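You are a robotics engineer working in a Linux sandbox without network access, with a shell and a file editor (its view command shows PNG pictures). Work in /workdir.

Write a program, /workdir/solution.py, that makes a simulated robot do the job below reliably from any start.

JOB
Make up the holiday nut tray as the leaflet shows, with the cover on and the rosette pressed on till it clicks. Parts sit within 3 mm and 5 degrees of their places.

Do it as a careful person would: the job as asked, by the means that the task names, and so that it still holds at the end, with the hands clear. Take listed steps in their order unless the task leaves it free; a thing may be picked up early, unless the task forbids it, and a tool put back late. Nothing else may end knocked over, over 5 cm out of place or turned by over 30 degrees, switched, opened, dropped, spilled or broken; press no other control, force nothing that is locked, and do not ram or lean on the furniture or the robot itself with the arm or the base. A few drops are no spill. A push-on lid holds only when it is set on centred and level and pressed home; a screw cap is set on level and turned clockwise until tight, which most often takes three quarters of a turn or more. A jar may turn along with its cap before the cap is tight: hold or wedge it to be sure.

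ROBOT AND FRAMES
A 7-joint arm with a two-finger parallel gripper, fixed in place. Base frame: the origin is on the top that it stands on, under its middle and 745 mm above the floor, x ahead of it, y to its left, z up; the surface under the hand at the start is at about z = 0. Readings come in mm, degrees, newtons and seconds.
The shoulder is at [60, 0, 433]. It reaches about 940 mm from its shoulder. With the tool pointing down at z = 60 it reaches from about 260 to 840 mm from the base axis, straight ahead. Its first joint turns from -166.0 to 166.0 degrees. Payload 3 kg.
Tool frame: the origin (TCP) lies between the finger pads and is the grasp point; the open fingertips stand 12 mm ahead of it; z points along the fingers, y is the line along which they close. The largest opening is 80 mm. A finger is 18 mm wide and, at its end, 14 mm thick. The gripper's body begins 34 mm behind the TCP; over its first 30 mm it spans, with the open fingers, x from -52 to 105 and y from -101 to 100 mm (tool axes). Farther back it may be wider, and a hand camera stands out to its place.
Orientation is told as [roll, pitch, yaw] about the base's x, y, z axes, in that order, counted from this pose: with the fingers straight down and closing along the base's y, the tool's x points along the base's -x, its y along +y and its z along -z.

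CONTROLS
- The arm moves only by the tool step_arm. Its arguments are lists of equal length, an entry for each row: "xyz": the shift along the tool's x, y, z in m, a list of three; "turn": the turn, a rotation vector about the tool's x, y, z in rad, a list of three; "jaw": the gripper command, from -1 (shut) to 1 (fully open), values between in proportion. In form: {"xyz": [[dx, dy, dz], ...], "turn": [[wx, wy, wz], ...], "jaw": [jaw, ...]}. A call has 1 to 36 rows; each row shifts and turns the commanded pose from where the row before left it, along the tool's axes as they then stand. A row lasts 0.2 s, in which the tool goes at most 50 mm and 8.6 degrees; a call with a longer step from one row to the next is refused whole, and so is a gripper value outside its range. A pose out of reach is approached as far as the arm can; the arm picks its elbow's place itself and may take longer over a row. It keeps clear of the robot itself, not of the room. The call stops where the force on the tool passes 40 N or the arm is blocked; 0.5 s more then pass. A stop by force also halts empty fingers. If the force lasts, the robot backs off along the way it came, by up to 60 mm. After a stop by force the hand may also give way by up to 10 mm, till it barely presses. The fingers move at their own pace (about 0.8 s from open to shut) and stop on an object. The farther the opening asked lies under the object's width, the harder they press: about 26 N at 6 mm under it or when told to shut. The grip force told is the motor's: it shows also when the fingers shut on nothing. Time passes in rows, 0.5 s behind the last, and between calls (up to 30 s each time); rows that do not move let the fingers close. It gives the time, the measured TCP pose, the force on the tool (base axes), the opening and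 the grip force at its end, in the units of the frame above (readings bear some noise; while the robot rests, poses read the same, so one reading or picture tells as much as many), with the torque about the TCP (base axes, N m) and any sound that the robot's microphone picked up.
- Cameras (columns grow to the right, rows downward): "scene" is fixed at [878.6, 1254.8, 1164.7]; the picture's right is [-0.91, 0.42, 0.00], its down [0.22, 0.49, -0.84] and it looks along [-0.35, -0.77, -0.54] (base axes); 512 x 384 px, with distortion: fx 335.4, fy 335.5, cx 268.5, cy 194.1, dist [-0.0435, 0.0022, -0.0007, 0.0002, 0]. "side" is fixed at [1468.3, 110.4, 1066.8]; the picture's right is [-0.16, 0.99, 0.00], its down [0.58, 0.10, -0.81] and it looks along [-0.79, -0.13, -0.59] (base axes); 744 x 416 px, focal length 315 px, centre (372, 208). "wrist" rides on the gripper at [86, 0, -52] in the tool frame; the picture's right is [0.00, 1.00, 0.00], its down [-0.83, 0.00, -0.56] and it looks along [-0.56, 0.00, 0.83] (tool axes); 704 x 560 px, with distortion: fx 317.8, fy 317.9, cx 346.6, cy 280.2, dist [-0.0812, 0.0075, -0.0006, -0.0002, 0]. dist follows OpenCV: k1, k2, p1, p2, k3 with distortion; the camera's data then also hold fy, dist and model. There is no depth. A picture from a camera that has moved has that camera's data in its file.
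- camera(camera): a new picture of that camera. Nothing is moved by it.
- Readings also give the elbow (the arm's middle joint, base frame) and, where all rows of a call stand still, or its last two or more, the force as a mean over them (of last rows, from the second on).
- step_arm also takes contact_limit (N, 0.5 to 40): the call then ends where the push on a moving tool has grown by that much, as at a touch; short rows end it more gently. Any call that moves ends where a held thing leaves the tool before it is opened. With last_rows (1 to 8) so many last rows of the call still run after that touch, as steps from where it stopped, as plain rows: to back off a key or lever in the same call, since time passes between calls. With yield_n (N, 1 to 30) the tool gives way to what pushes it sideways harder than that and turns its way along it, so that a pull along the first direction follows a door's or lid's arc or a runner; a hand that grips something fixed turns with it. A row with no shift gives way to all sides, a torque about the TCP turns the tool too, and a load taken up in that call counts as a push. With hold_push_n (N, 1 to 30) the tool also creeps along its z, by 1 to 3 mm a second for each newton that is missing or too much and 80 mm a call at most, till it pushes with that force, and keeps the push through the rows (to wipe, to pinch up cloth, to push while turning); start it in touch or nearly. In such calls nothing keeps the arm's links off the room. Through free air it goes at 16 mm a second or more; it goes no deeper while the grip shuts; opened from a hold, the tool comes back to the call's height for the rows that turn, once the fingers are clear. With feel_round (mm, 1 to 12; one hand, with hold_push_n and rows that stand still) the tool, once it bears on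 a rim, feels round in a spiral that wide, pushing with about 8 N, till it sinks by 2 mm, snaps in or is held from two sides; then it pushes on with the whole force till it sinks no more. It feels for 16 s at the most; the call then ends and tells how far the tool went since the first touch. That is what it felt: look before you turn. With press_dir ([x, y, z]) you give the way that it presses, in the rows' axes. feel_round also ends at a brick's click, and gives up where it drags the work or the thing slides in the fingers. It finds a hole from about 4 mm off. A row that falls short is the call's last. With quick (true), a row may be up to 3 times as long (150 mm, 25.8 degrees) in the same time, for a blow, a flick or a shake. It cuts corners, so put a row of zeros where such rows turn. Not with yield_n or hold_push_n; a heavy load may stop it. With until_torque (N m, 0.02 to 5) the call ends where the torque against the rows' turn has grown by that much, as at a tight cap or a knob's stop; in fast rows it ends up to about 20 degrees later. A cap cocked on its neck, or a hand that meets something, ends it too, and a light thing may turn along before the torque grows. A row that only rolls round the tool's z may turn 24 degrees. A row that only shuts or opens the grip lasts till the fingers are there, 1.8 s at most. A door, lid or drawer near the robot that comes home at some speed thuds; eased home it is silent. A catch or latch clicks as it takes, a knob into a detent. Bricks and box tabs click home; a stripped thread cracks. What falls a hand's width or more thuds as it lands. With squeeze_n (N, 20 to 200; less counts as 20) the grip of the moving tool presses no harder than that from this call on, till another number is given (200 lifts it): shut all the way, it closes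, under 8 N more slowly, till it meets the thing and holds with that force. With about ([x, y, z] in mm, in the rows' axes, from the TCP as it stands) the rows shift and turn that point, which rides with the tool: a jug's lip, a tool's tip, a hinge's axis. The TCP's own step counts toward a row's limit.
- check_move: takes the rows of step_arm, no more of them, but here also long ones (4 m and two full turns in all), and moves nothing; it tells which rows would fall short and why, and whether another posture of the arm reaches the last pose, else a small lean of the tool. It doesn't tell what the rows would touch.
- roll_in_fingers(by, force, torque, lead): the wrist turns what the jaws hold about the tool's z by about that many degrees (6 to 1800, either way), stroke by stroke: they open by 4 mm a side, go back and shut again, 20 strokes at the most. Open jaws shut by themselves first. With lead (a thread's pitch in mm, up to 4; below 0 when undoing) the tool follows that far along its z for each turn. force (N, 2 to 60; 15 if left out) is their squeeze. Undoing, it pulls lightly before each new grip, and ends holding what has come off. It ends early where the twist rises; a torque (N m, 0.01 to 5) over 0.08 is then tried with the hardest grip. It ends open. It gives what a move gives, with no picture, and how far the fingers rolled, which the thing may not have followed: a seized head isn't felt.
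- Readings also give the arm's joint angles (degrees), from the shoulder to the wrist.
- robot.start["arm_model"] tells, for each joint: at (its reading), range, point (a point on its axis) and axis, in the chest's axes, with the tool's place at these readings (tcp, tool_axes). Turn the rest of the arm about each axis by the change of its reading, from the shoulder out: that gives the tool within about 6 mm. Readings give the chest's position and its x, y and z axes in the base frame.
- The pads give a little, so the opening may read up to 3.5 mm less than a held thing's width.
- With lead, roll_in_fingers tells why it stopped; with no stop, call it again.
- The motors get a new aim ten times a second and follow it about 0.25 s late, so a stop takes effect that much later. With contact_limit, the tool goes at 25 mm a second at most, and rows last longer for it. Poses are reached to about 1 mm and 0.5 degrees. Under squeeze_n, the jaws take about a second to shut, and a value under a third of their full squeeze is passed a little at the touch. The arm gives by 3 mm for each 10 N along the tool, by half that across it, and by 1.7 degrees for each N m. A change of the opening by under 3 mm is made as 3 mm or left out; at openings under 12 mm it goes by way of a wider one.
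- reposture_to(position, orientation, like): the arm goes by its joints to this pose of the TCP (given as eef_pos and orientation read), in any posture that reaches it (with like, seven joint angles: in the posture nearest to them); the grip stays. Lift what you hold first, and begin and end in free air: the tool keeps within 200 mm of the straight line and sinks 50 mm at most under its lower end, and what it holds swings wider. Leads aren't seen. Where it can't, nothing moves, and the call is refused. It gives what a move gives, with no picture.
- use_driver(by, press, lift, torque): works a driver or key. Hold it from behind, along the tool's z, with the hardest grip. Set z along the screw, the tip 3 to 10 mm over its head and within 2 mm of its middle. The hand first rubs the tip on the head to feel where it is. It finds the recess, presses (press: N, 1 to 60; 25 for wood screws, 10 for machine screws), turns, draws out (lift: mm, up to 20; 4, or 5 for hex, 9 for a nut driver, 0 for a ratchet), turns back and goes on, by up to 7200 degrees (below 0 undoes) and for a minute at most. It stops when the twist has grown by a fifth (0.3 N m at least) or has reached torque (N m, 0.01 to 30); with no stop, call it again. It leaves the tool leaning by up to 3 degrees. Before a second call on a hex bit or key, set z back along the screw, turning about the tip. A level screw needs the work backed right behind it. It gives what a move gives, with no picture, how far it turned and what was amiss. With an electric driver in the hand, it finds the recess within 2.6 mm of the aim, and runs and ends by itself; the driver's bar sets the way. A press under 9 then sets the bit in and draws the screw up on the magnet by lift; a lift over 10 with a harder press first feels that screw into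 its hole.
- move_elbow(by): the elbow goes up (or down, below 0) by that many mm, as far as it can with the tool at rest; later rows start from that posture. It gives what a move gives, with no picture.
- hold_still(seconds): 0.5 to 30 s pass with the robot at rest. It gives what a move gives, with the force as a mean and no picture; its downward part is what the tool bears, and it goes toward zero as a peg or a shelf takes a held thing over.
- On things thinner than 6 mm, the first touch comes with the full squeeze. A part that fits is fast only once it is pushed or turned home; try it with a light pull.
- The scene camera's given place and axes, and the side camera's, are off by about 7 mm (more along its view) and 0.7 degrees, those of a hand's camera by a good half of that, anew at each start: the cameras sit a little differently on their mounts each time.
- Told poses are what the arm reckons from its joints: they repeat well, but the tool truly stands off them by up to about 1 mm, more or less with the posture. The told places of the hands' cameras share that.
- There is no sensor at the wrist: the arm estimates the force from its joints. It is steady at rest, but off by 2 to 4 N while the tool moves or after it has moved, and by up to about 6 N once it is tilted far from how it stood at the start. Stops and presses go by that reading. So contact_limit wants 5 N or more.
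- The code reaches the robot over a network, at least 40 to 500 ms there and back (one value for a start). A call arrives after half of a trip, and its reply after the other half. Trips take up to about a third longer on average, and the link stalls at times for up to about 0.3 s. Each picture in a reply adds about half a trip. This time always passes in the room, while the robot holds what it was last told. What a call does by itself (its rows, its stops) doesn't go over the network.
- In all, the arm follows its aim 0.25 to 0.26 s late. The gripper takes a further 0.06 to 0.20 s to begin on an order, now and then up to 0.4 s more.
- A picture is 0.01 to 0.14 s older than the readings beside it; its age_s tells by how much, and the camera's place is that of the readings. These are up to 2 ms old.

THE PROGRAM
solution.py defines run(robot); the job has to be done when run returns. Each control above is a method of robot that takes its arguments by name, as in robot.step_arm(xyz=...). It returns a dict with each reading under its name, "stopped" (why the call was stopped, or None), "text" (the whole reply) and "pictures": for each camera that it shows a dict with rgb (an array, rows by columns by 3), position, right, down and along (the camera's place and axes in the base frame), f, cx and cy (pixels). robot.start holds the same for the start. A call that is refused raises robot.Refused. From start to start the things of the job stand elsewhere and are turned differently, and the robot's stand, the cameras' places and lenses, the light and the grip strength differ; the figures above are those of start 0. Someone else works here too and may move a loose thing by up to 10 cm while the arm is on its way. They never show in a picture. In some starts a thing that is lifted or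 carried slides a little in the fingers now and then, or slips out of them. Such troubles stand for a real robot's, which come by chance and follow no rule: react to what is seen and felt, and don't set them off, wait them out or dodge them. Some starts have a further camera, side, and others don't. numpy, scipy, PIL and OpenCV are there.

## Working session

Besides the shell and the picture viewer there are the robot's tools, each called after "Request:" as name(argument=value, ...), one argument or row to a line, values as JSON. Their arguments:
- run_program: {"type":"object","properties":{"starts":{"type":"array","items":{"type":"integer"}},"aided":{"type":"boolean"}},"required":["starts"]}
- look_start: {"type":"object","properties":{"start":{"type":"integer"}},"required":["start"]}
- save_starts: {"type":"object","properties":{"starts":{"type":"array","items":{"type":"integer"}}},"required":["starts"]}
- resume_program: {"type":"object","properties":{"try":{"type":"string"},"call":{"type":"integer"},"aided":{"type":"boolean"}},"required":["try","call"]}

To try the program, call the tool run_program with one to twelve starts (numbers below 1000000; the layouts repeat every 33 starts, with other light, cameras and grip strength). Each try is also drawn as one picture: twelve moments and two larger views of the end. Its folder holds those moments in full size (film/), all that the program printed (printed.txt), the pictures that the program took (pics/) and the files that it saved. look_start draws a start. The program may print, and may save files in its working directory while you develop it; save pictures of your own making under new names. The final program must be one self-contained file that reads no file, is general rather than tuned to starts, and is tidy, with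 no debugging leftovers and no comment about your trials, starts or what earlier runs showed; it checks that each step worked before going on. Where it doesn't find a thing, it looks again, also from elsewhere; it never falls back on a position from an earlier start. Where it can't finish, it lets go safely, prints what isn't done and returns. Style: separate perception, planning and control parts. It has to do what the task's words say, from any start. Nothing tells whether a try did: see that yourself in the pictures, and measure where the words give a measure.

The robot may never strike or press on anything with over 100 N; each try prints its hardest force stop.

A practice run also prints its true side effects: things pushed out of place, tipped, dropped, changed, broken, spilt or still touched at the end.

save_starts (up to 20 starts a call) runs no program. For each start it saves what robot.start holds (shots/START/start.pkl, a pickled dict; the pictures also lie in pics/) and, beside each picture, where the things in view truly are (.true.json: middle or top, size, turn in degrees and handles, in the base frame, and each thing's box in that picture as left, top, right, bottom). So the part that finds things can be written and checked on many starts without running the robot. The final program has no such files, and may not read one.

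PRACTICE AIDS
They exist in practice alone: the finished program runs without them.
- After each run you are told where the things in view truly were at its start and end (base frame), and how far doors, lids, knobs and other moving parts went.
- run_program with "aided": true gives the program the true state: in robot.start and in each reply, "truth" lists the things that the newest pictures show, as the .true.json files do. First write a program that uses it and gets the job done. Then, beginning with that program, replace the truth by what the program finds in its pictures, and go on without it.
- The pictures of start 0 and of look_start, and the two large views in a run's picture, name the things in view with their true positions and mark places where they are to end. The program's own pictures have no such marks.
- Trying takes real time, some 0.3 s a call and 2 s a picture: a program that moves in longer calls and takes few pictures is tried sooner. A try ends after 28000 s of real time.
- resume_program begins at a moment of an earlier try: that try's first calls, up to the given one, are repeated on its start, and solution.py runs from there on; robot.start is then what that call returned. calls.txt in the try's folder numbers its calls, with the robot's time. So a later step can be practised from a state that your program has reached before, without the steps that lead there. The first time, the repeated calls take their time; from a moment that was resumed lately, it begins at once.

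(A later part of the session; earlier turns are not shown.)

```bash
cd /workdir && ./judge <<'E'
1001 455 22 -135 | 476 2 25 46 433 -1 25 -44 435 42 25 -134 477 45 25 -44 | 370 16 33 414 63 33 451 -63 33 501 67 33 455 24 33 409 -24 33 460 108 33 496 -17 33 541 26 33 | 455 23 48 -135 | 455 23 85
1008 446 53 -137 | 466 32 25 43 423 31 25 -47 426 74 25 -137 469 75 25 -47 | 360 51 33 406 95 33 438 -32 33 491 98 33 447 53 33 399 11 33 454 138 33 485 11 33 532 55 33 | 446 54 48 -137 | 446 54 85
1015 322 39 -94 | 350 37 25 86 320 7 25 -4 293 41 25 86 324 71 25 -4 | 383 99 33 378 36 33 269 107 33 326 104 33 321 40 33 318 -25 33 373 -30 33 265 44 33 260 -21 33 | 322 40 48 -94 | 322 40 85
1022 387 -290 -180 | 387 -319 25 0 355 -289 25 -90 387 -261 25 -180 419 -290 25 -90 | 323 -232 33 388 -347 33 323 -347 33 452 -289 33 387 -289 33 323 -289 33 451 -234 33 387 -233 33 452 -346 33 | 387 -289 48 -180 | 387 -289 85
1029 468 10 -133 | 489 -9 25 47 446 -14 25 -43 447 30 25 -133 489 34 25 -43 | 382 3 33 510 -28 33 465 -74 33 512 56 33 468 11 33 425 -37 33 470 97 33 427 50 33 554 18 33 | 468 11 48 -133 | 468 11 85
1036 471 17 -135 | 492 -3 25 45 449 -6 25 -45 451 37 25 -135 494 40 25 -45 | 556 23 33 511 -22 33 467 -67 33 518 63 33 471 17 33 426 -28 33 476 103 33 432 58 33 385 12 33 | 472 18 48 -135 | 472 18 85
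E
```

```text
1001 OK worst 2.0 mm (P), 1 deg
1008 OK worst 2.3 mm (W), 0 deg
1015 OK worst 1.8 mm (G), 0 deg
1022 OK worst 1.4 mm (R), 0 deg
1029 OK worst 2.0 mm (G), 0 deg
1036 OK worst 1.9 mm (W), 0 deg
```

Request:
run_program(
  starts=[1043,1050,1057,1064,1071,1078],
)

```text
start 1043: the program ran to its end; ended at 769 s after 406 calls; force stops 0; side effects: none; picture: runs/047_start1043/film.png
truly, at the start (base frame, mm): marble tray middle [450.0, 40.0, 18.0], turned 38.0 degrees; long divider middle [605.0, 159.0, 19.0], turned -45.0 degrees; short divider middle [381.0, -115.0, 19.0], turned -45.0 degrees; long divider middle [578.0, 132.0, 19.0], turned -45.0 degrees; short divider middle [354.0, -142.0, 19.0], turned -45.0 degrees; hazelnut cup middle [711.0, 265.0, 27.0], turned -135.0 degrees; chickpea cup middle [708.0, 381.0, 27.0], turned -135.0 degrees; pistachio cup middle [738.0, 140.0, 27.0], turned -148.0 degrees; raisin cup middle [564.0, 272.0, 27.0], turned -35.0 degrees; turkish delight cup middle [839.0, 270.0, 27.0], turned 138.0 degrees; raisin cup middle [771.0, 205.0, 27.0], turned -135.0 degrees; pistachio cup middle [752.0, 322.0, 27.0], turned 133.0 degrees; chickpea cup middle [655.0, 208.0, 27.0], turned -135.0 degrees; hazelnut cup middle [609.0, 365.0, 25.0], turned 14.0 degrees; tray cover middle [223.0, -223.0, 42.0], turned -135.0 degrees; rosette middle [268.0, -29.0, 19.0], turned -135.0 degrees
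truly, at the end (base frame, mm): marble tray middle [451.0, 40.0, 18.0], turned 38.0 degrees; long divider middle [468.0, 18.0, 25.0], turned 38.0 degrees; short divider middle [426.0, 20.0, 25.0], turned -52.0 degrees; long divider middle [433.0, 63.0, 25.0], turned -141.0 degrees; short divider middle [476.0, 61.0, 25.0], turned -52.0 degrees; hazelnut cup middle [365.0, 45.0, 33.0], turned -137.0 degrees; chickpea cup middle [416.0, 86.0, 33.0], turned -146.0 degrees; pistachio cup middle [436.0, -44.0, 33.0], turned -164.0 degrees; raisin cup middle [401.0, 1.0, 33.0], turned -67.0 degrees; turkish delight cup middle [452.0, 42.0, 33.0], turned 46.0 degrees; raisin cup middle [501.0, 82.0, 33.0], turned -106.0 degrees; pistachio cup middle [466.0, 125.0, 33.0], turned 122.0 degrees; chickpea cup middle [487.0, -4.0, 33.0], turned -156.0 degrees; hazelnut cup middle [537.0, 36.0, 33.0], turned -19.0 degrees; tray cover middle [451.0, 41.0, 48.0], turned -142.0 degrees; rosette middle [451.0, 41.0, 85.0], turned -126.0 degrees
The tray is made up.

start 1050: the program ran to its end; ended at 484 s after 236 calls; force stops 0; side effects: none; picture: runs/047_start1050/film.png
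truly, at the start (base frame, mm): marble tray middle [435.0, 55.0, 18.0], turned -136.0 degrees; long divider middle [605.0, 159.0, 19.0], turned -45.0 degrees; short divider middle [381.0, -115.0, 19.0], turned -45.0 degrees; long divider middle [578.0, 132.0, 19.0], turned -45.0 degrees; short divider middle [354.0, -142.0, 19.0], turned -45.0 degrees; hazelnut cup middle [711.0, 265.0, 27.0], turned -135.0 degrees; chickpea cup middle [651.0, 328.0, 27.0], turned 30.0 degrees; pistachio cup middle [715.0, 148.0, 27.0], turned -135.0 degrees; raisin cup middle [595.0, 268.0, 27.0], turned -135.0 degrees; turkish delight cup middle [851.0, 277.0, 27.0], turned -151.0 degrees; raisin cup middle [760.0, 200.0, 27.0], turned -9.0 degrees; pistachio cup middle [781.0, 308.0, 27.0], turned 145.0 degrees; chickpea cup middle [644.0, 204.0, 27.0], turned 31.0 degrees; hazelnut cup middle [485.0, 431.0, 19.0], turned 81.0 degrees; tray cover middle [223.0, -223.0, 42.0], turned -135.0 degrees; rosette middle [268.0, -29.0, 19.0], turned -135.0 degrees
truly, at the end (base frame, mm): marble tray middle [435.0, 56.0, 18.0], turned -136.0 degrees; long divider middle [456.0, 35.0, 25.0], turned -136.0 degrees; short divider middle [381.0, -115.0, 19.0], turned -45.0 degrees; long divider middle [558.0, 110.0, 2.0], turned -45.0 degrees; short divider middle [354.0, -142.0, 19.0], turned -45.0 degrees; hazelnut cup middle [710.0, 264.0, 27.0], turned -135.0 degrees; chickpea cup middle [650.0, 326.0, 27.0], turned 30.0 degrees; pistachio cup middle [714.0, 147.0, 27.0], turned -135.0 degrees; raisin cup middle [594.0, 267.0, 27.0], turned -135.0 degrees; turkish delight cup middle [850.0, 276.0, 27.0], turned -151.0 degrees; raisin cup middle [759.0, 199.0, 27.0], turned -9.0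 degrees; pistachio cup middle [780.0, 307.0, 27.0], turned 145.0 degrees; chickpea cup middle [643.0, 204.0, 27.0], turned 31.0 degrees; hazelnut cup middle [485.0, 431.0, 19.0], turned 81.0 degrees; tray cover middle [223.0, -223.0, 42.0], turned -135.0 degrees; rosette middle [268.0, -29.0, 19.0], turned -135.0 degrees
Setback: the long divider slipped out of the fingers.
Setback: no way was found to take the long divider.
Setback: no way was found to take the long divider.
Setback: no way was found to take the long divider.
Setback: no way was found to take the long divider.
Setback: no way was found to take the long divider.
Setback: no way was found to take the long divider.
Setback: no way was found to take the long divider.
Setback: no way was found to take the long divider.
Setback: no way was found to take the long divider.
Setback: no way was found to take the long divider.
Setback: no way was found to take the long divider.
Setback: no way was found to take the long divider.
Setback: no way was found to take the long divider.
Setback: no way was found to take the long divider.
Setback: no way was found to take the long divider.
Stopping: the long divider could not be put in its place.
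Not done: long divider, short divider, short divider, red cup, blue cup, green cup, white cup, purple cup, white cup, green cup, blue cup, red cup, cover, rosette.

start 1057: the program ran to its end; ended at 855 s after 441 calls; force stops 0; side effects: none; picture: runs/047_start1057/film.png
truly, at the start (base frame, mm): marble tray middle [387.0, -271.0, 18.0], turned 180.0 degrees; long divider middle [590.0, -266.0, 19.0], turned -90.0 degrees; short divider middle [238.0, -301.0, 19.0], turned -90.0 degrees; long divider middle [552.0, -266.0, 19.0], turned -90.0 degrees; short divider middle [200.0, -301.0, 19.0], turned -90.0 degrees; hazelnut cup middle [740.0, -266.0, 27.0], turned 180.0 degrees; chickpea cup middle [793.0, -31.0, 19.0], turned -85.0 degrees; pistachio cup middle [675.0, -368.0, 27.0], turned -92.0 degrees; raisin cup middle [660.0, -181.0, 27.0], turned 180.0 degrees; turkish delight cup middle [820.0, -351.0, 27.0], turned 180.0 degrees; raisin cup middle [748.0, -396.0, 27.0], turned -135.0 degrees; pistachio cup middle [835.0, -262.0, 27.0], turned -79.0 degrees; chickpea cup middle [660.0, -266.0, 27.0], turned 180.0 degrees; hazelnut cup middle [740.0, -181.0, 27.0], turned 180.0 degrees; tray cover middle [50.0, -266.0, 42.0], turned 180.0 degrees; rosette middle [221.0, -132.0, 19.0], turned 27.0 degrees
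truly, at the end (base frame, mm): marble tray middle [387.0, -271.0, 18.0], turned 180.0 degrees; long divider middle [387.0, -300.0, 25.0], turned 0.0 degrees; short divider middle [355.0, -271.0, 25.0], turned -90.0 degrees; long divider middle [387.0, -242.0, 25.0], turned -180.0 degrees; short divider middle [419.0, -271.0, 25.0], turned -90.0 degrees; hazelnut cup middle [323.0, -213.0, 33.0], turned 160.0 degrees; chickpea cup middle [387.0, -327.0, 33.0], turned -125.0 degrees; pistachio cup middle [323.0, -328.0, 33.0], turned -116.0 degrees; raisin cup middle [451.0, -271.0, 33.0], turned 160.0 degrees; turkish delight cup middle [388.0, -272.0, 33.0], turned 80.0 degrees; raisin cup middle [324.0, -270.0, 33.0], turned -85.0 degrees; pistachio cup middle [451.0, -213.0, 33.0], turned -130.0 degrees; chickpea cup middle [386.0, -214.0, 33.0], turned 180.0 degrees; hazelnut cup middle [451.0, -328.0, 33.0], turned 160.0 degrees; tray cover middle [386.0, -271.0, 48.0], turned 180.0 degrees; rosette middle [386.0, -271.0, 85.0], turned 28.0 degrees
The tray is made up.

start 1064: the program ran to its end; ended at 774 s after 410 calls; force stops 0; side effects: none; picture: runs/047_start1064/film.png
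truly, at the start (base frame, mm): marble tray middle [464.0, 46.0, 18.0], turned -48.0 degrees; long divider middle [605.0, 159.0, 19.0], turned -45.0 degrees; short divider middle [381.0, -115.0, 19.0], turned -45.0 degrees; long divider middle [578.0, 132.0, 19.0], turned -45.0 degrees; short divider middle [354.0, -142.0, 19.0], turned -45.0 degrees; hazelnut cup middle [706.0, 284.0, 27.0], turned -115.0 degrees; chickpea cup middle [591.0, 470.0, 19.0], turned 50.0 degrees; pistachio cup middle [734.0, 119.0, 27.0], turned 7.0 degrees; raisin cup middle [610.0, 271.0, 27.0], turned 75.0 degrees; turkish delight cup middle [857.0, 259.0, 27.0], turned -40.0 degrees; raisin cup middle [826.0, 173.0, 24.0], turned 54.0 degrees; pistachio cup middle [798.0, 332.0, 27.0], turned -44.0 degrees; chickpea cup middle [659.0, 190.0, 27.0], turned 35.0 degrees; hazelnut cup middle [511.0, 388.0, 19.0], turned 108.0 degrees; tray cover middle [223.0, -223.0, 42.0], turned -135.0 degrees; rosette middle [255.0, -6.0, 19.0], turned 169.0 degrees
truly, at the end (base frame, mm): marble tray middle [464.0, 46.0, 18.0], turned -48.0 degrees; long divider middle [486.0, 66.0, 25.0], turned -48.0 degrees; short divider middle [486.0, 23.0, 25.0], turned -138.0 degrees; long divider middle [443.0, 27.0, 25.0], turned -48.0 degrees; short divider middle [443.0, 70.0, 25.0], turned 42.0 degrees; hazelnut cup middle [462.0, 132.0, 33.0], turned -123.0 degrees; chickpea cup middle [422.0, 9.0, 33.0], turned 11.0 degrees; pistachio cup middle [549.0, 37.0, 33.0], turned -1.0 degrees; raisin cup middle [422.0, 93.0, 33.0], turned 67.0 degrees; turkish delight cup middle [464.0, 47.0, 33.0], turned -138.0 degrees; raisin cup middle [508.0, -1.0, 33.0], turned -14.0 degrees; pistachio cup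 middle [379.0, 56.0, 33.0], turned 8.0 degrees; chickpea cup middle [505.0, 85.0, 33.0], turned 27.0 degrees; hazelnut cup middle [465.0, -40.0, 33.0], turned 52.0 degrees; tray cover middle [464.0, 46.0, 48.0], turned -48.0 degrees; rosette middle [464.0, 46.0, 85.0], turned -178.0 degrees
Setback: the fingers did not close on the red cup.
The tray is made up.

start 1071: the program ran to its end; ended at 734 s after 405 calls; force stops 0; side effects: none; picture: runs/047_start1071/film.png
truly, at the start (base frame, mm): marble tray middle [435.0, 44.0, 18.0], turned -133.0 degrees; long divider middle [605.0, 158.0, 19.0], turned -45.0 degrees; short divider middle [381.0, -115.0, 19.0], turned -45.0 degrees; long divider middle [578.0, 132.0, 19.0], turned -45.0 degrees; short divider middle [354.0, -142.0, 19.0], turned -45.0 degrees; hazelnut cup middle [711.0, 264.0, 27.0], turned -135.0 degrees; chickpea cup middle [491.0, 409.0, 19.0], turned 0.0 degrees; pistachio cup middle [729.0, 136.0, 27.0], turned -2.0 degrees; raisin cup middle [595.0, 268.0, 27.0], turned -135.0 degrees; turkish delight cup middle [861.0, 248.0, 27.0], turned 63.0 degrees; raisin cup middle [771.0, 204.0, 27.0], turned -135.0 degrees; pistachio cup middle [753.0, 322.0, 27.0], turned -151.0 degrees; chickpea cup middle [662.0, 201.0, 27.0], turned 82.0 degrees; hazelnut cup middle [682.0, 383.0, 27.0], turned -99.0 degrees; tray cover middle [223.0, -223.0, 42.0], turned -135.0 degrees; rosette middle [268.0, -29.0, 19.0], turned -135.0 degrees
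truly, at the end (base frame, mm): marble tray middle [435.0, 44.0, 18.0], turned -133.0 degrees; long divider middle [456.0, 24.0, 25.0], turned 47.0 degrees; short divider middle [414.0, 20.0, 25.0], turned -42.0 degrees; long divider middle [414.0, 63.0, 25.0], turned -132.0 degrees; short divider middle [457.0, 68.0, 25.0], turned -43.0 degrees; hazelnut cup middle [521.0, 52.0, 33.0], turned -148.0 degrees; chickpea cup middle [393.0, 83.0, 33.0], turned -31.0 degrees; pistachio cup middle [435.0, -41.0, 33.0], turned -30.0 degrees; raisin cup middle [479.0, 91.0, 33.0], turned -148.0 degrees; turkish delight cup middle [436.0, 44.0, 33.0], turned -19.0 degrees; raisin cup middle [391.0, -2.0, 33.0], turned -148.0 degrees; pistachio cup middle [436.0, 129.0, 33.0], turned -154.0 degrees; chickpea cup middle [478.0, 5.0, 33.0], turned 70.0 degrees; hazelnut cup middle [350.0, 36.0, 33.0], turned -122.0 degrees; tray cover middle [435.0, 45.0, 48.0], turned -132.0 degrees; rosette middle [435.0, 45.0, 85.0], turned -117.0 degrees
Setback: the short divider caught on the way into its place.
The tray is made up.

start 1078: the program ran to its end; ended at 790 s after 388 calls; force stops 2, the hardest at 40 N; side effects: none; picture: runs/047_start1078/film.png
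truly, at the start (base frame, mm): marble tray middle [441.0, 47.0, 18.0], turned -57.0 degrees; long divider middle [605.0, 159.0, 19.0], turned -45.0 degrees; short divider middle [381.0, -115.0, 19.0], turned -45.0 degrees; long divider middle [578.0, 132.0, 19.0], turned -45.0 degrees; short divider middle [354.0, -142.0, 19.0], turned -45.0 degrees; hazelnut cup middle [687.0, 339.0, 27.0], turned -55.0 degrees; chickpea cup middle [540.0, 491.0, 19.0], turned 62.0 degrees; pistachio cup middle [766.0, 107.0, 24.0], turned -169.0 degrees; raisin cup middle [556.0, 289.0, 27.0], turned -131.0 degrees; turkish delight cup middle [689.0, 137.0, 27.0], turned 136.0 degrees; raisin cup middle [771.0, 205.0, 27.0], turned -135.0 degrees; pistachio cup middle [736.0, 400.0, 27.0], turned -58.0 degrees; chickpea cup middle [844.0, 242.0, 27.0], turned 137.0 degrees; hazelnut cup middle [585.0, 394.0, 19.0], turned -35.0 degrees; tray cover middle [223.0, -223.0, 42.0], turned -135.0 degrees; rosette middle [268.0, -29.0, 19.0], turned -135.0 degrees
truly, at the end (base frame, mm): marble tray middle [441.0, 47.0, 18.0], turned -57.0 degrees; long divider middle [465.0, 63.0, 25.0], turned -57.0 degrees; short divider middle [458.0, 21.0, 25.0], turned 33.0 degrees; long divider middle [417.0, 32.0, 25.0], turned -57.0 degrees; short divider middle [424.0, 75.0, 25.0], turned 33.0 degrees; hazelnut cup middle [427.0, -37.0, 33.0], turned -83.0 degrees; chickpea cup middle [488.0, 79.0, 33.0], turned 25.0 degrees; pistachio cup middle [524.0, 23.0, 33.0], turned -177.0 degrees; raisin cup middle [474.0, -6.0, 33.0], turned -159.0 degrees; turkish delight cup middle [440.0, 47.0, 33.0], turned 129.0 degrees; raisin cup middle [405.0, 101.0, 33.0], turned -122.0 degrees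; pistachio cup middle [358.0, 71.0, 33.0], turned -75.0 degrees; chickpea cup middle [392.0, 17.0, 33.0], turned 10.0 degrees; hazelnut cup middle [455.0, 131.0, 33.0], turned -48.0 degrees; tray cover middle [442.0, 48.0, 48.0], turned -57.0 degrees; rosette middle [442.0, 48.0, 85.0], turned -123.0 degrees
The tray is made up.
```

```bash
cd /workdir && cmp solution.py dev/solution_final_c.py && echo same && ./judge <<'EOF'
1043 451 40 38 | 468 18 25 38 426 20 25 -52 433 63 25 -141 476 61 25 -52 | 365 45 33 416 86 33 436 -44 33 401 1 33 452 42 33 501 82 33 466 125 33 487 -4 33 537 36 33 | 451 41 48 -142 | 451 41 85
1057 387 -271 180 | 387 -300 25 0 355 -271 25 -90 387 -242 25 -180 419 -271 25 -90 | 323 -213 33 387 -327 33 323 -328 33 451 -271 33 388 -272 33 324 -270 33 451 -213 33 386 -214 33 451 -328 33 | 386 -271 48 180 | 386 -271 85
1064 464 46 -48 | 486 66 25 -48 486 23 25 -138 443 27 25 -48 443 70 25 42 | 462 132 33 422 9 33 549 37 33 422 93 33 464 47 33 508 -1 33 379 56 33 505 85 33 465 -40 33 | 464 46 48 -48 | 464 46 85
1071 435 44 -133 | 456 24 25 47 414 20 25 -42 414 63 25 -132 457 68 25 -43 | 521 52 33 393 83 33 435 -41 33 479 91 33 436 44 33 391 -2 33 436 129 33 478 5 33 350 36 33 | 435 45 48 -132 | 435 45 85
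1078 441 47 -57 | 465 63 25 -57 458 21 25 33 417 32 25 -57 424 75 25 33 | 427 -37 33 488 79 33 524 23 33 474 -6 33 440 47 33 405 101 33 358 71 33 392 17 33 455 131 33 | 442 48 48 -57 | 442 48 85
EOF
cat judge; ls runs | tail -14; ls runs/047_start1050; cat runs/047_start1050/printed.txt | tail -40
```

```text
same
1043 OK worst 2.6 mm (W), 1 deg
1057 OK worst 1.4 mm (P), 0 deg
1064 OK worst 1.6 mm (B), 0 deg
1071 OK worst 2.1 mm (G), 1 deg
1078 OK worst 2.0 mm (W), 0 deg
#!/usr/bin/env python3
"""stdin lines: start tx ty yaw | 4 dividers x y z yaw (L S L S) | 9 cups x y z (R B G W P W G B R) | cover x y z yaw | rosette x y z"""
import sys,numpy as np
for line in sys.stdin:
    if not line.strip(): continue
    a,d,c,cv,ro=[np.array(p.split(),float) for p in line.split('|')]
    t,yaw=a[1:3],np.radians(a[3]); R=np.array([[np.cos(yaw),-np.sin(yaw)],[np.sin(yaw),np.cos(yaw)]])
    loc=lambda p:np.r_[(p[:2]-t)@R,p[2]]
    seats={'L':[(0,28.5,25),(0,-28.5,25)],'S':[(32,0,25),(-32,0,25)],'C':[(0,0,48)],'O':[(0,0,85)]}
    for r,row in enumerate(('RBG','WPW','GBR')):
        for k,ch in enumerate(row): seats.setdefault(ch,[]).append(((k-1)*64,(1-r)*57,33))
    items=list(zip('LSLS',d.reshape(4,4)))+list(zip('RBGWPWGBR',c.reshape(9,3)))+[('C',cv),('O',ro)]
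    errs=[min(np.linalg.norm(loc(p)-s) for s in seats[k]) for k,p in items]
    ang=[abs((p[3]-a[3]-(90 if k=='S' else 0)+90)%180-90) for k,p in items if k in 'LSC']
    print(int(a[0]),'OK' if max(errs)<3 and max(ang)<5 else 'BAD','worst %.1f mm (%s), %.0f deg'%(max(errs),items[int(np.argmax(errs))][0],max(ang)))
045_start248
045_start255
046_start1001
046_start1008
046_start1015
046_start1022
046_start1029
046_start1036
047_start1043
047_start1050
047_start1057
047_start1064
047_start1071
047_start1078
calls.txt
film
film.png
pics
printed.txt
solution.py
Setback: the long divider slipped out of the fingers.
Setback: no way was found to take the long divider.
Setback: no way was found to take the long divider.
Setback: no way was found to take the long divider.
Setback: no way was found to take the long divider.
Setback: no way was found to take the long divider.
Setback: no way was found to take the long divider.
Setback: no way was found to take the long divider.
Setback: no way was found to take the long divider.
Setback: no way was found to take the long divider.
Setback: no way was found to take the long divider.
Setback: no way was found to take the long divider.
Setback: no way was found to take the long divider.
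Setback: no way was found to take the long divider.
Setback: no way was found to take the long divider.
Setback: no way was found to take the long divider.
Stopping: the long divider could not be put in its place.
Not done: long divider, short divider, short divider, red cup, blue cup, green cup, white cup, purple cup, white cup, green cup, blue cup, red cup, cover, rosette.
```

View /workdir/runs/047_start1050/film.png

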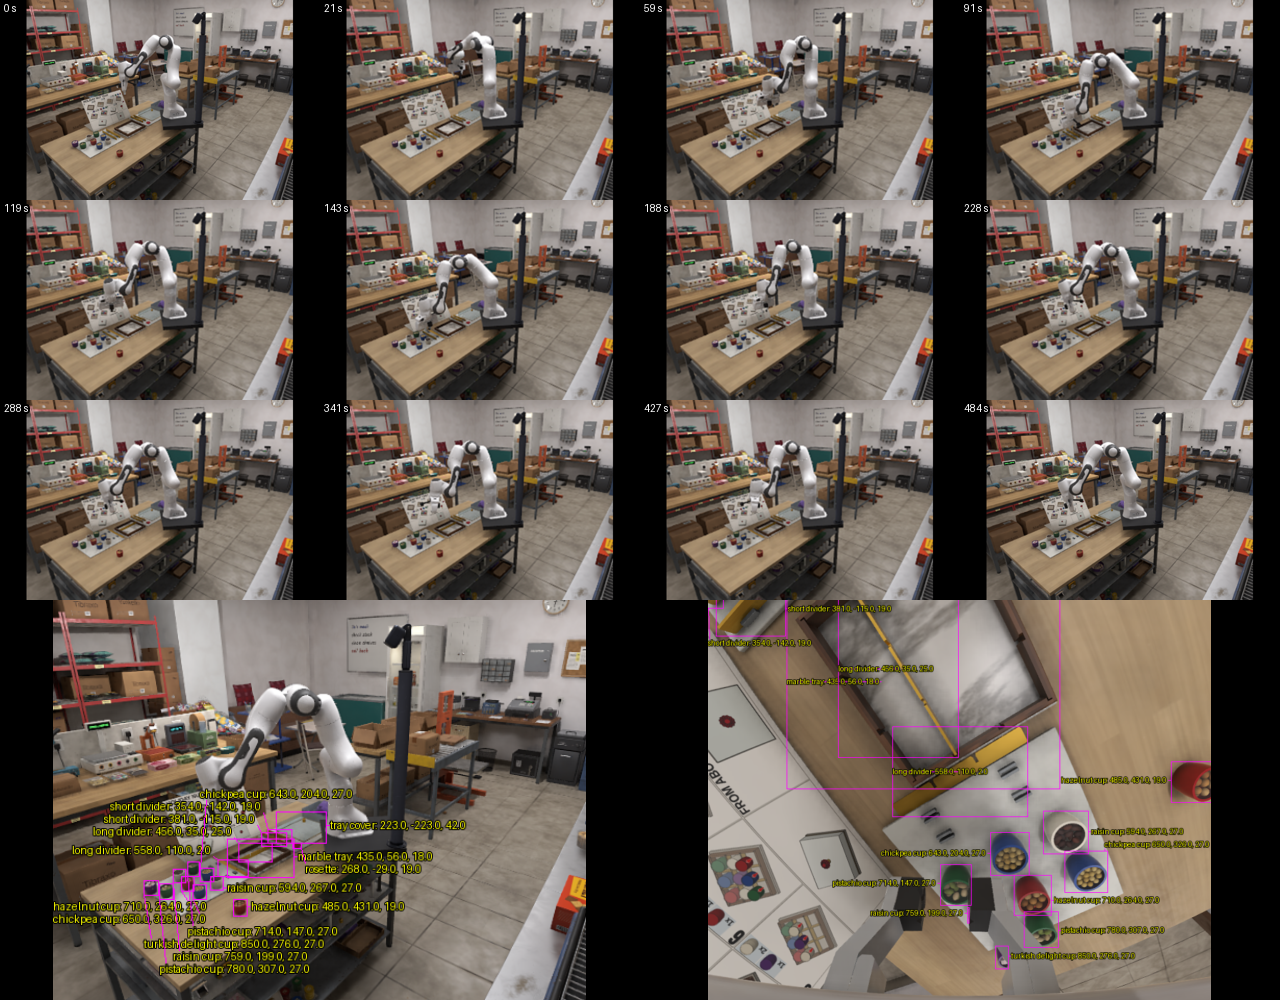

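```bash
cd /workdir; wc -l src/* dev/src/* 2>/dev/null; cat mk; ls dev
```

```text
   314 src/00_head.py
   322 src/10_vision.py
   388 src/20_detect.py
   210 src/25_eyes.py
   532 src/30_planning.py
   108 src/40_control.py
   639 src/50_job.py
  2513 total
#!/bin/bash
cd /workdir; if [ "$1" = final ]; then python3 dev/build.py; else python3 dev/build.py src/*.py dev/hooks.py; fi | sed 's/.*\] //'; python3 -c "import solution"; python3 -m pyflakes solution.py 2>/dev/null | head
a.py
ba.py
build.py
cal.pkl
cam.py
cams0.pkl
col.pkl
collect.py
colstat.py
data.py
dims.py
drop.txt
drop2.txt
e.py
e1.py
ed.py
env.py
hooks.py
jplot.py
judge.py
lib0.py
mont.py
orth.py
resume.py
rl.py
solution_final_a.py
solution_final_b.py
solution_final_c.py
solution_run024.py
solution_run030.py
solution_run033.py
src_before_fallen
src_final_a
src_final_b
src_final_c
stress.txt
t1.py
t2.py
t3.py
t4.py
t5.py
t6.py
t_b.py
t_c1.py
t_c2.py
t_cal.py
t_cov.py
t_det.py
t_div.py
t_h.py
t_h2.py
t_hand.py
t_l1.py
t_lean.py
t_loose.py
t_maps.py
t_mem.py
t_p2.py
t_pinch.py
t_place.py
t_plan.py
t_plan2.py
t_r1.py
t_r2.py
t_r3.py
t_r4.py
t_r5.py
t_r6.py
t_ros.py
t_ros2.py
t_shapes.py
t_shapes2.py
t_traydims.py
t_weight.py
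t_x.py
t_y.py
top.py
x1.py
x_reach.py
```

```bash
cd /workdir && grep -n "^def \|^class \|^    def \|^# " solution.py
```

```text
17:# =============================================================================
18:# The parts and the robot
19:# =============================================================================
21:# The leaflet's three rows of cups, which run along the long dividers.
53:def name(thing):
57:class Part:
60:    def __init__(self, kind, variety, pose):
65:    def __str__(self):
69:    def height(self):
74:    def middle(self):
78:    def is_round(self):
82:    def has_fallen(self):
90:    def is_racked(self):
95:class Scene:
98:    def __init__(self):
103:    def all(self, kind, variety):
106:    def missing(self):
111:    def move(self, part, pose):
120:def shift(x=0.0, y=0.0, z=0.0):
126:def turn(x=0.0, y=0.0, z=0.0):
133:def inverse(pose):
140:def moved(pose, points):
144:def turn_vector(pose):
148:def heading(vector):
152:def tilt(pose):
156:def wrapped(angle, low=-180.0):
160:def length(vector):
164:def unit(vector):
168:def levelled(pose, z=0.0):
172:def tool_pose(position, yaw, pitch=0.0, roll=0.0):
177:def tool_angles(pose):
182:def blend(start, goal, share):
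192:def leaflet_steps():
203:def ring(radius, z, count):
208:def segment(start, end, spacing):
213:def corners(half, z):
218:def rectangle(half, z, spacing):
223:def box_corners(boxes):
227:def box_distance(boxes, points):
236:def hand_boxes(opening):
249:def base_blocks():
262:def part_blocks(part):
275:def part_boxes(part):
289:def rack_points(rack):
294:def part_points(part):
317:# =============================================================================
318:# Perception: pictures, colours and fitting a shape's edges to them
319:# =============================================================================
324:def ramp(values, low, high):
328:def told_pose(picture):
336:def colour_cast(rgb):
350:class Camera:
353:    def __init__(self, picture, tool):
372:    def mount(self):
377:class View:
380:    def __init__(self, camera, picture, opening):
388:    def pose(self):
392:    def tool(self):
395:    def project(self, points):
402:    def paint(self, mask, points, value, grow):
410:    def clear(self, covers=BASE_BLOCKS):
421:    def colour(self, name, pixels):
431:def darker(light, size):
439:# Each takes log(red / green), log(blue / green) and the log of the brightness.
454:def sample(image, pixels):
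459:class Edges:
465:    def __init__(self, groups, roughness=0.0):
471:def edge(start, end, face, other_face, spacing, outward=None):
479:def swept(loops, spacing, hollow=False):
500:def lathed(profile, spacing, count=40):
504:def mouth(radius, middle, count=40):
510:def line_loop(loop, spacing):
520:class Matches:
523:    def __init__(self, view, clear, edges, pose, colour, reach):
548:    def search(self, view, clear, colour, reach, scale):
577:    def slopes(self, frame):
582:    def hits(self):
588:def motion(step):
592:def motion_of(pose):
596:def robust_step(slopes, offsets, strength, prior, spread):
608:class Fit:
615:    def __init__(self, shape, pose, sights, spread, reaches=(6, 3, 1.5, 0.5), pivot=0.0):
636:    def match(self, shape, sights, reach):
641:# =============================================================================
642:# Perception: how the parts look, and finding them
643:# =============================================================================
655:def looks(kind, variety, seated=False):
682:def glancing_looks(variety):
690:def full_tray_looks(tray, cups):
698:def fit_part(part, pose, sights, slack, lean=None, sink=None, shape=None):
707:def showing(sights, point, border=0):
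717:class Mosaic:
720:    def __init__(self, sights, area, z, cell, colours):
734:    def peaks(self, name, pattern, size, yaws, least, count):
757:def between(values, low, high):
761:def frame_pattern(x, y):
767:def strip_pattern(x, y):
772:def cup_pattern(x, y):
777:def spot_pattern(size):
782:def cover_fits(cover, spot, sights):
789:    def support(yaw):
798:def divider_fit(spot, sights, loose=False):
816:    def contrast(choice):
825:def notched(pose, variety, sights):
830:    def contrast(pose):
843:def loose_divider_fits(divider, sights, area):
859:def candidates(kind, varieties, sights, area, floor=BOARD_TOP):
888:def right_way_up(pose, sights):
905:def fallen_fits(part, sights, area, is_free):
923:def find_tray(sights, area):
937:def facing_leaflet(pose, leaflet):
943:def calibrate(camera, close, wide, tray):
973:def balance_white(camera, views, tray):
986:def raised_points(sights):
1009:def find_leaflet(sights):
1031:# =============================================================================
1032:# Perception: keeping track of the scene
1033:# =============================================================================
1037:# By how many mm and degrees, along and about its own axes, a part may be off in the fingers.
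1040:# And by how many it may be off its seat after it was put there.
1043:# How a divider stands in the frame of its seat when its notches or one of its ends have caught.
1045:# The heights at which a part that was moved or dropped is looked for standing.
1049:def hides(block, eye, points):
1058:def is_good(part, fit):
1064:def area_round(point, reach):
1068:class Eyes:
1071:    def __init__(self, camera, scene):
1074:    def sights(self, views, part):
1089:    def fit(self, part, views, slack=6):
1116:    def track(self, part, views, slack=6):
1126:    def seat_error(self, part, seat, views):
1148:    def is_free(self, part, middle):
1166:    def take_stock(self, views):
1182:    def recognise(self, part, views, area):
1210:    def check_neighbours(self, part, view):
1219:    def in_hand(self, part, view):
1238:def nearest_alike(pose, other):
1243:# =============================================================================
1244:# Planning
1245:# =============================================================================
1259:class Linkage:
1262:    def __init__(self, start, tool):
1268:    def tool(self, posture):
1275:def leaflet_points(pose, width):
1280:class Obstacles:
1283:    def __init__(self, scene, without=()):
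1292:    def clearance(self, pose, boxes):
1299:    def hand_clearance(self, pose, opening):
1305:    def way_clearance(self, poses, opening, part=None, hold=None):
1313:def polar(pose):
1322:def from_polar(radius, azimuth, z, swivel, pitch=0.0, roll=0.0):
1327:def strain(pose):
1349:def arc(start, goal, rise=0.0, widen=0.0, lag=0.0):
1366:def ways(start, goal, obstacles, opening, part=None, hold=None):
1382:def unwinding_ways(linkage, joints, obstacles, opening):
1402:def paced(poses, step, angle_step=7.5):
1418:def thinned(poses, count):
1422:def survey_poses(further):
1430:def view_poses(target, swivel, mount, distance, best_pitch):
1441:# For each kind of part: the openings to approach it with, the opening that lets it go, the least
1442:# opening that still holds it, from how far back it is looked at, the squeeze (N) that it bears,
1443:# and how often it is offered to its seat before it is gripped anew.
1451:# A plan takes a part at the tool pose and lets it go at the release pose: in its seat, or aside.
1455:def handling_of(part):
1459:def alike(part, pose):
1464:def grips(part, seat):
1466:    def over(tips, x=0.0, yaw=0.0, pitch=0.0):
1482:def tips_height(tool, opening):
1486:def approach_cost(tool, opening, standoff, obstacles, least_room=1.0):
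1497:def swing(start, goal):
1502:def placings(part, grip, seat, obstacles, least_room=1.0):
1509:def stance(part):
1518:def pick_plans(scene, part, seat, hand, camera_seat):
1541:def landing_poses(scene, part):
1549:    def room(spot):
1567:def landings(poses, part, tool):
1576:def aside_plans(scene, part, hand):
1609:def leaning_poses(scene, divider, hold):
1634:def pinch_plans(scene, divider, hand):
1656:def doubts(plans, refused):
1665:def rehearsal(hand, plan):
1673:def raised(part, tool, hold, bottom):
1679:def lifting_way(part, tool, hold, opening, obstacles):
1704:def entry_way(part, attempt):
1720:def wiggled(start, goal, early, late):
1728:def levelling_poses(scene, divider, hold, hand):
1737:def cover_room(scene, tray_pose):
1743:def crowding(scene, tray_pose):
1749:def towing_plans(scene, farthest):
1758:    def room(pose):
1777:# =============================================================================
1778:# Control
1779:# =============================================================================
1784:class Arm:
1787:    def __init__(self, robot):
1795:    def pose(self):
1800:    def gap(self):
1804:    def load(self):
1809:    def posture(self):
1813:    def twist(self):
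1817:    def rows(self, poses):
1823:    def reaches(self, poses):
1831:    def follow(self, poses, **options):
1844:    def straight(self, goal, step=40.0, **options):
1847:    def set_opening(self, opening, **options):
1853:    def trim(self, goal):
1863:    def press(self, force, **options):
1872:    def take_posture(self, posture):
1883:    def picture(self):
1887:# =============================================================================
1888:# The job
1889:# =============================================================================
1900:class Setback(Exception):
1904:class Job:
1907:    def __init__(self, robot):
1922:    def move(self, poses, **options):
1928:    def check_grip(self):
1938:    def straight(self, goal, step=30.0, **options):
1941:    def travel(self, goal):
1959:    def rise(self):
1968:    def unwind(self, allowed=90):
1981:    def look(self):
1984:    def look_at(self, target, swivel, distance=290.0, pitch=12.0):
1993:    def survey(self, further=0):
1999:    def get_bearings(self):
2010:    def take_stock(self, views):
2017:    def study_tray(self, sights):
2038:    def locate(self, part, view):
2046:    def search(self, part):
2056:    def fell_into_seat(self, step):
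2064:    def seat(self, step):
2070:    def first_reachable(self, plans):
2084:    def direct_plan(self, step, parts):
2088:    def plan(self, step, parts, aside=False, fallback=None):
2107:    def approach(self, step):
2136:    def reach_in(self, plan):
2154:    def touch_down(self, depth):
2159:    def grip(self, plan):
2170:    def pick(self, step):
2183:    def lift(self, plan):
2202:    def stand_aside(self):
2222:    def stand_up(self):
2245:    def hover(self, step):
2271:    def measure_hold(self, view):
2279:    def place(self, step, attempt):
2305:    def find_slots(self, dipped, slid, level, lowered):
2312:    def square_up(self):
2323:    def press_home(self, rosette):
2338:    def release(self, opening):
2342:    def put_back(self):
2354:    def inspect(self, part, step):
2374:    def nudge(self, cup, step):
2393:    def settle(self, part, step):
2405:    def make_room(self, farthest):
2426:    def recover(self, setback):
2431:    def persist(self, action, *arguments):
2440:    def carry_out(self, number, in_tray=None):
2468:    def see_to_cups(self):
2481:    def right_rosette(self):
2497:    def do_all(self):
2508:    def withdraw(self):
2517:def run(robot):
```

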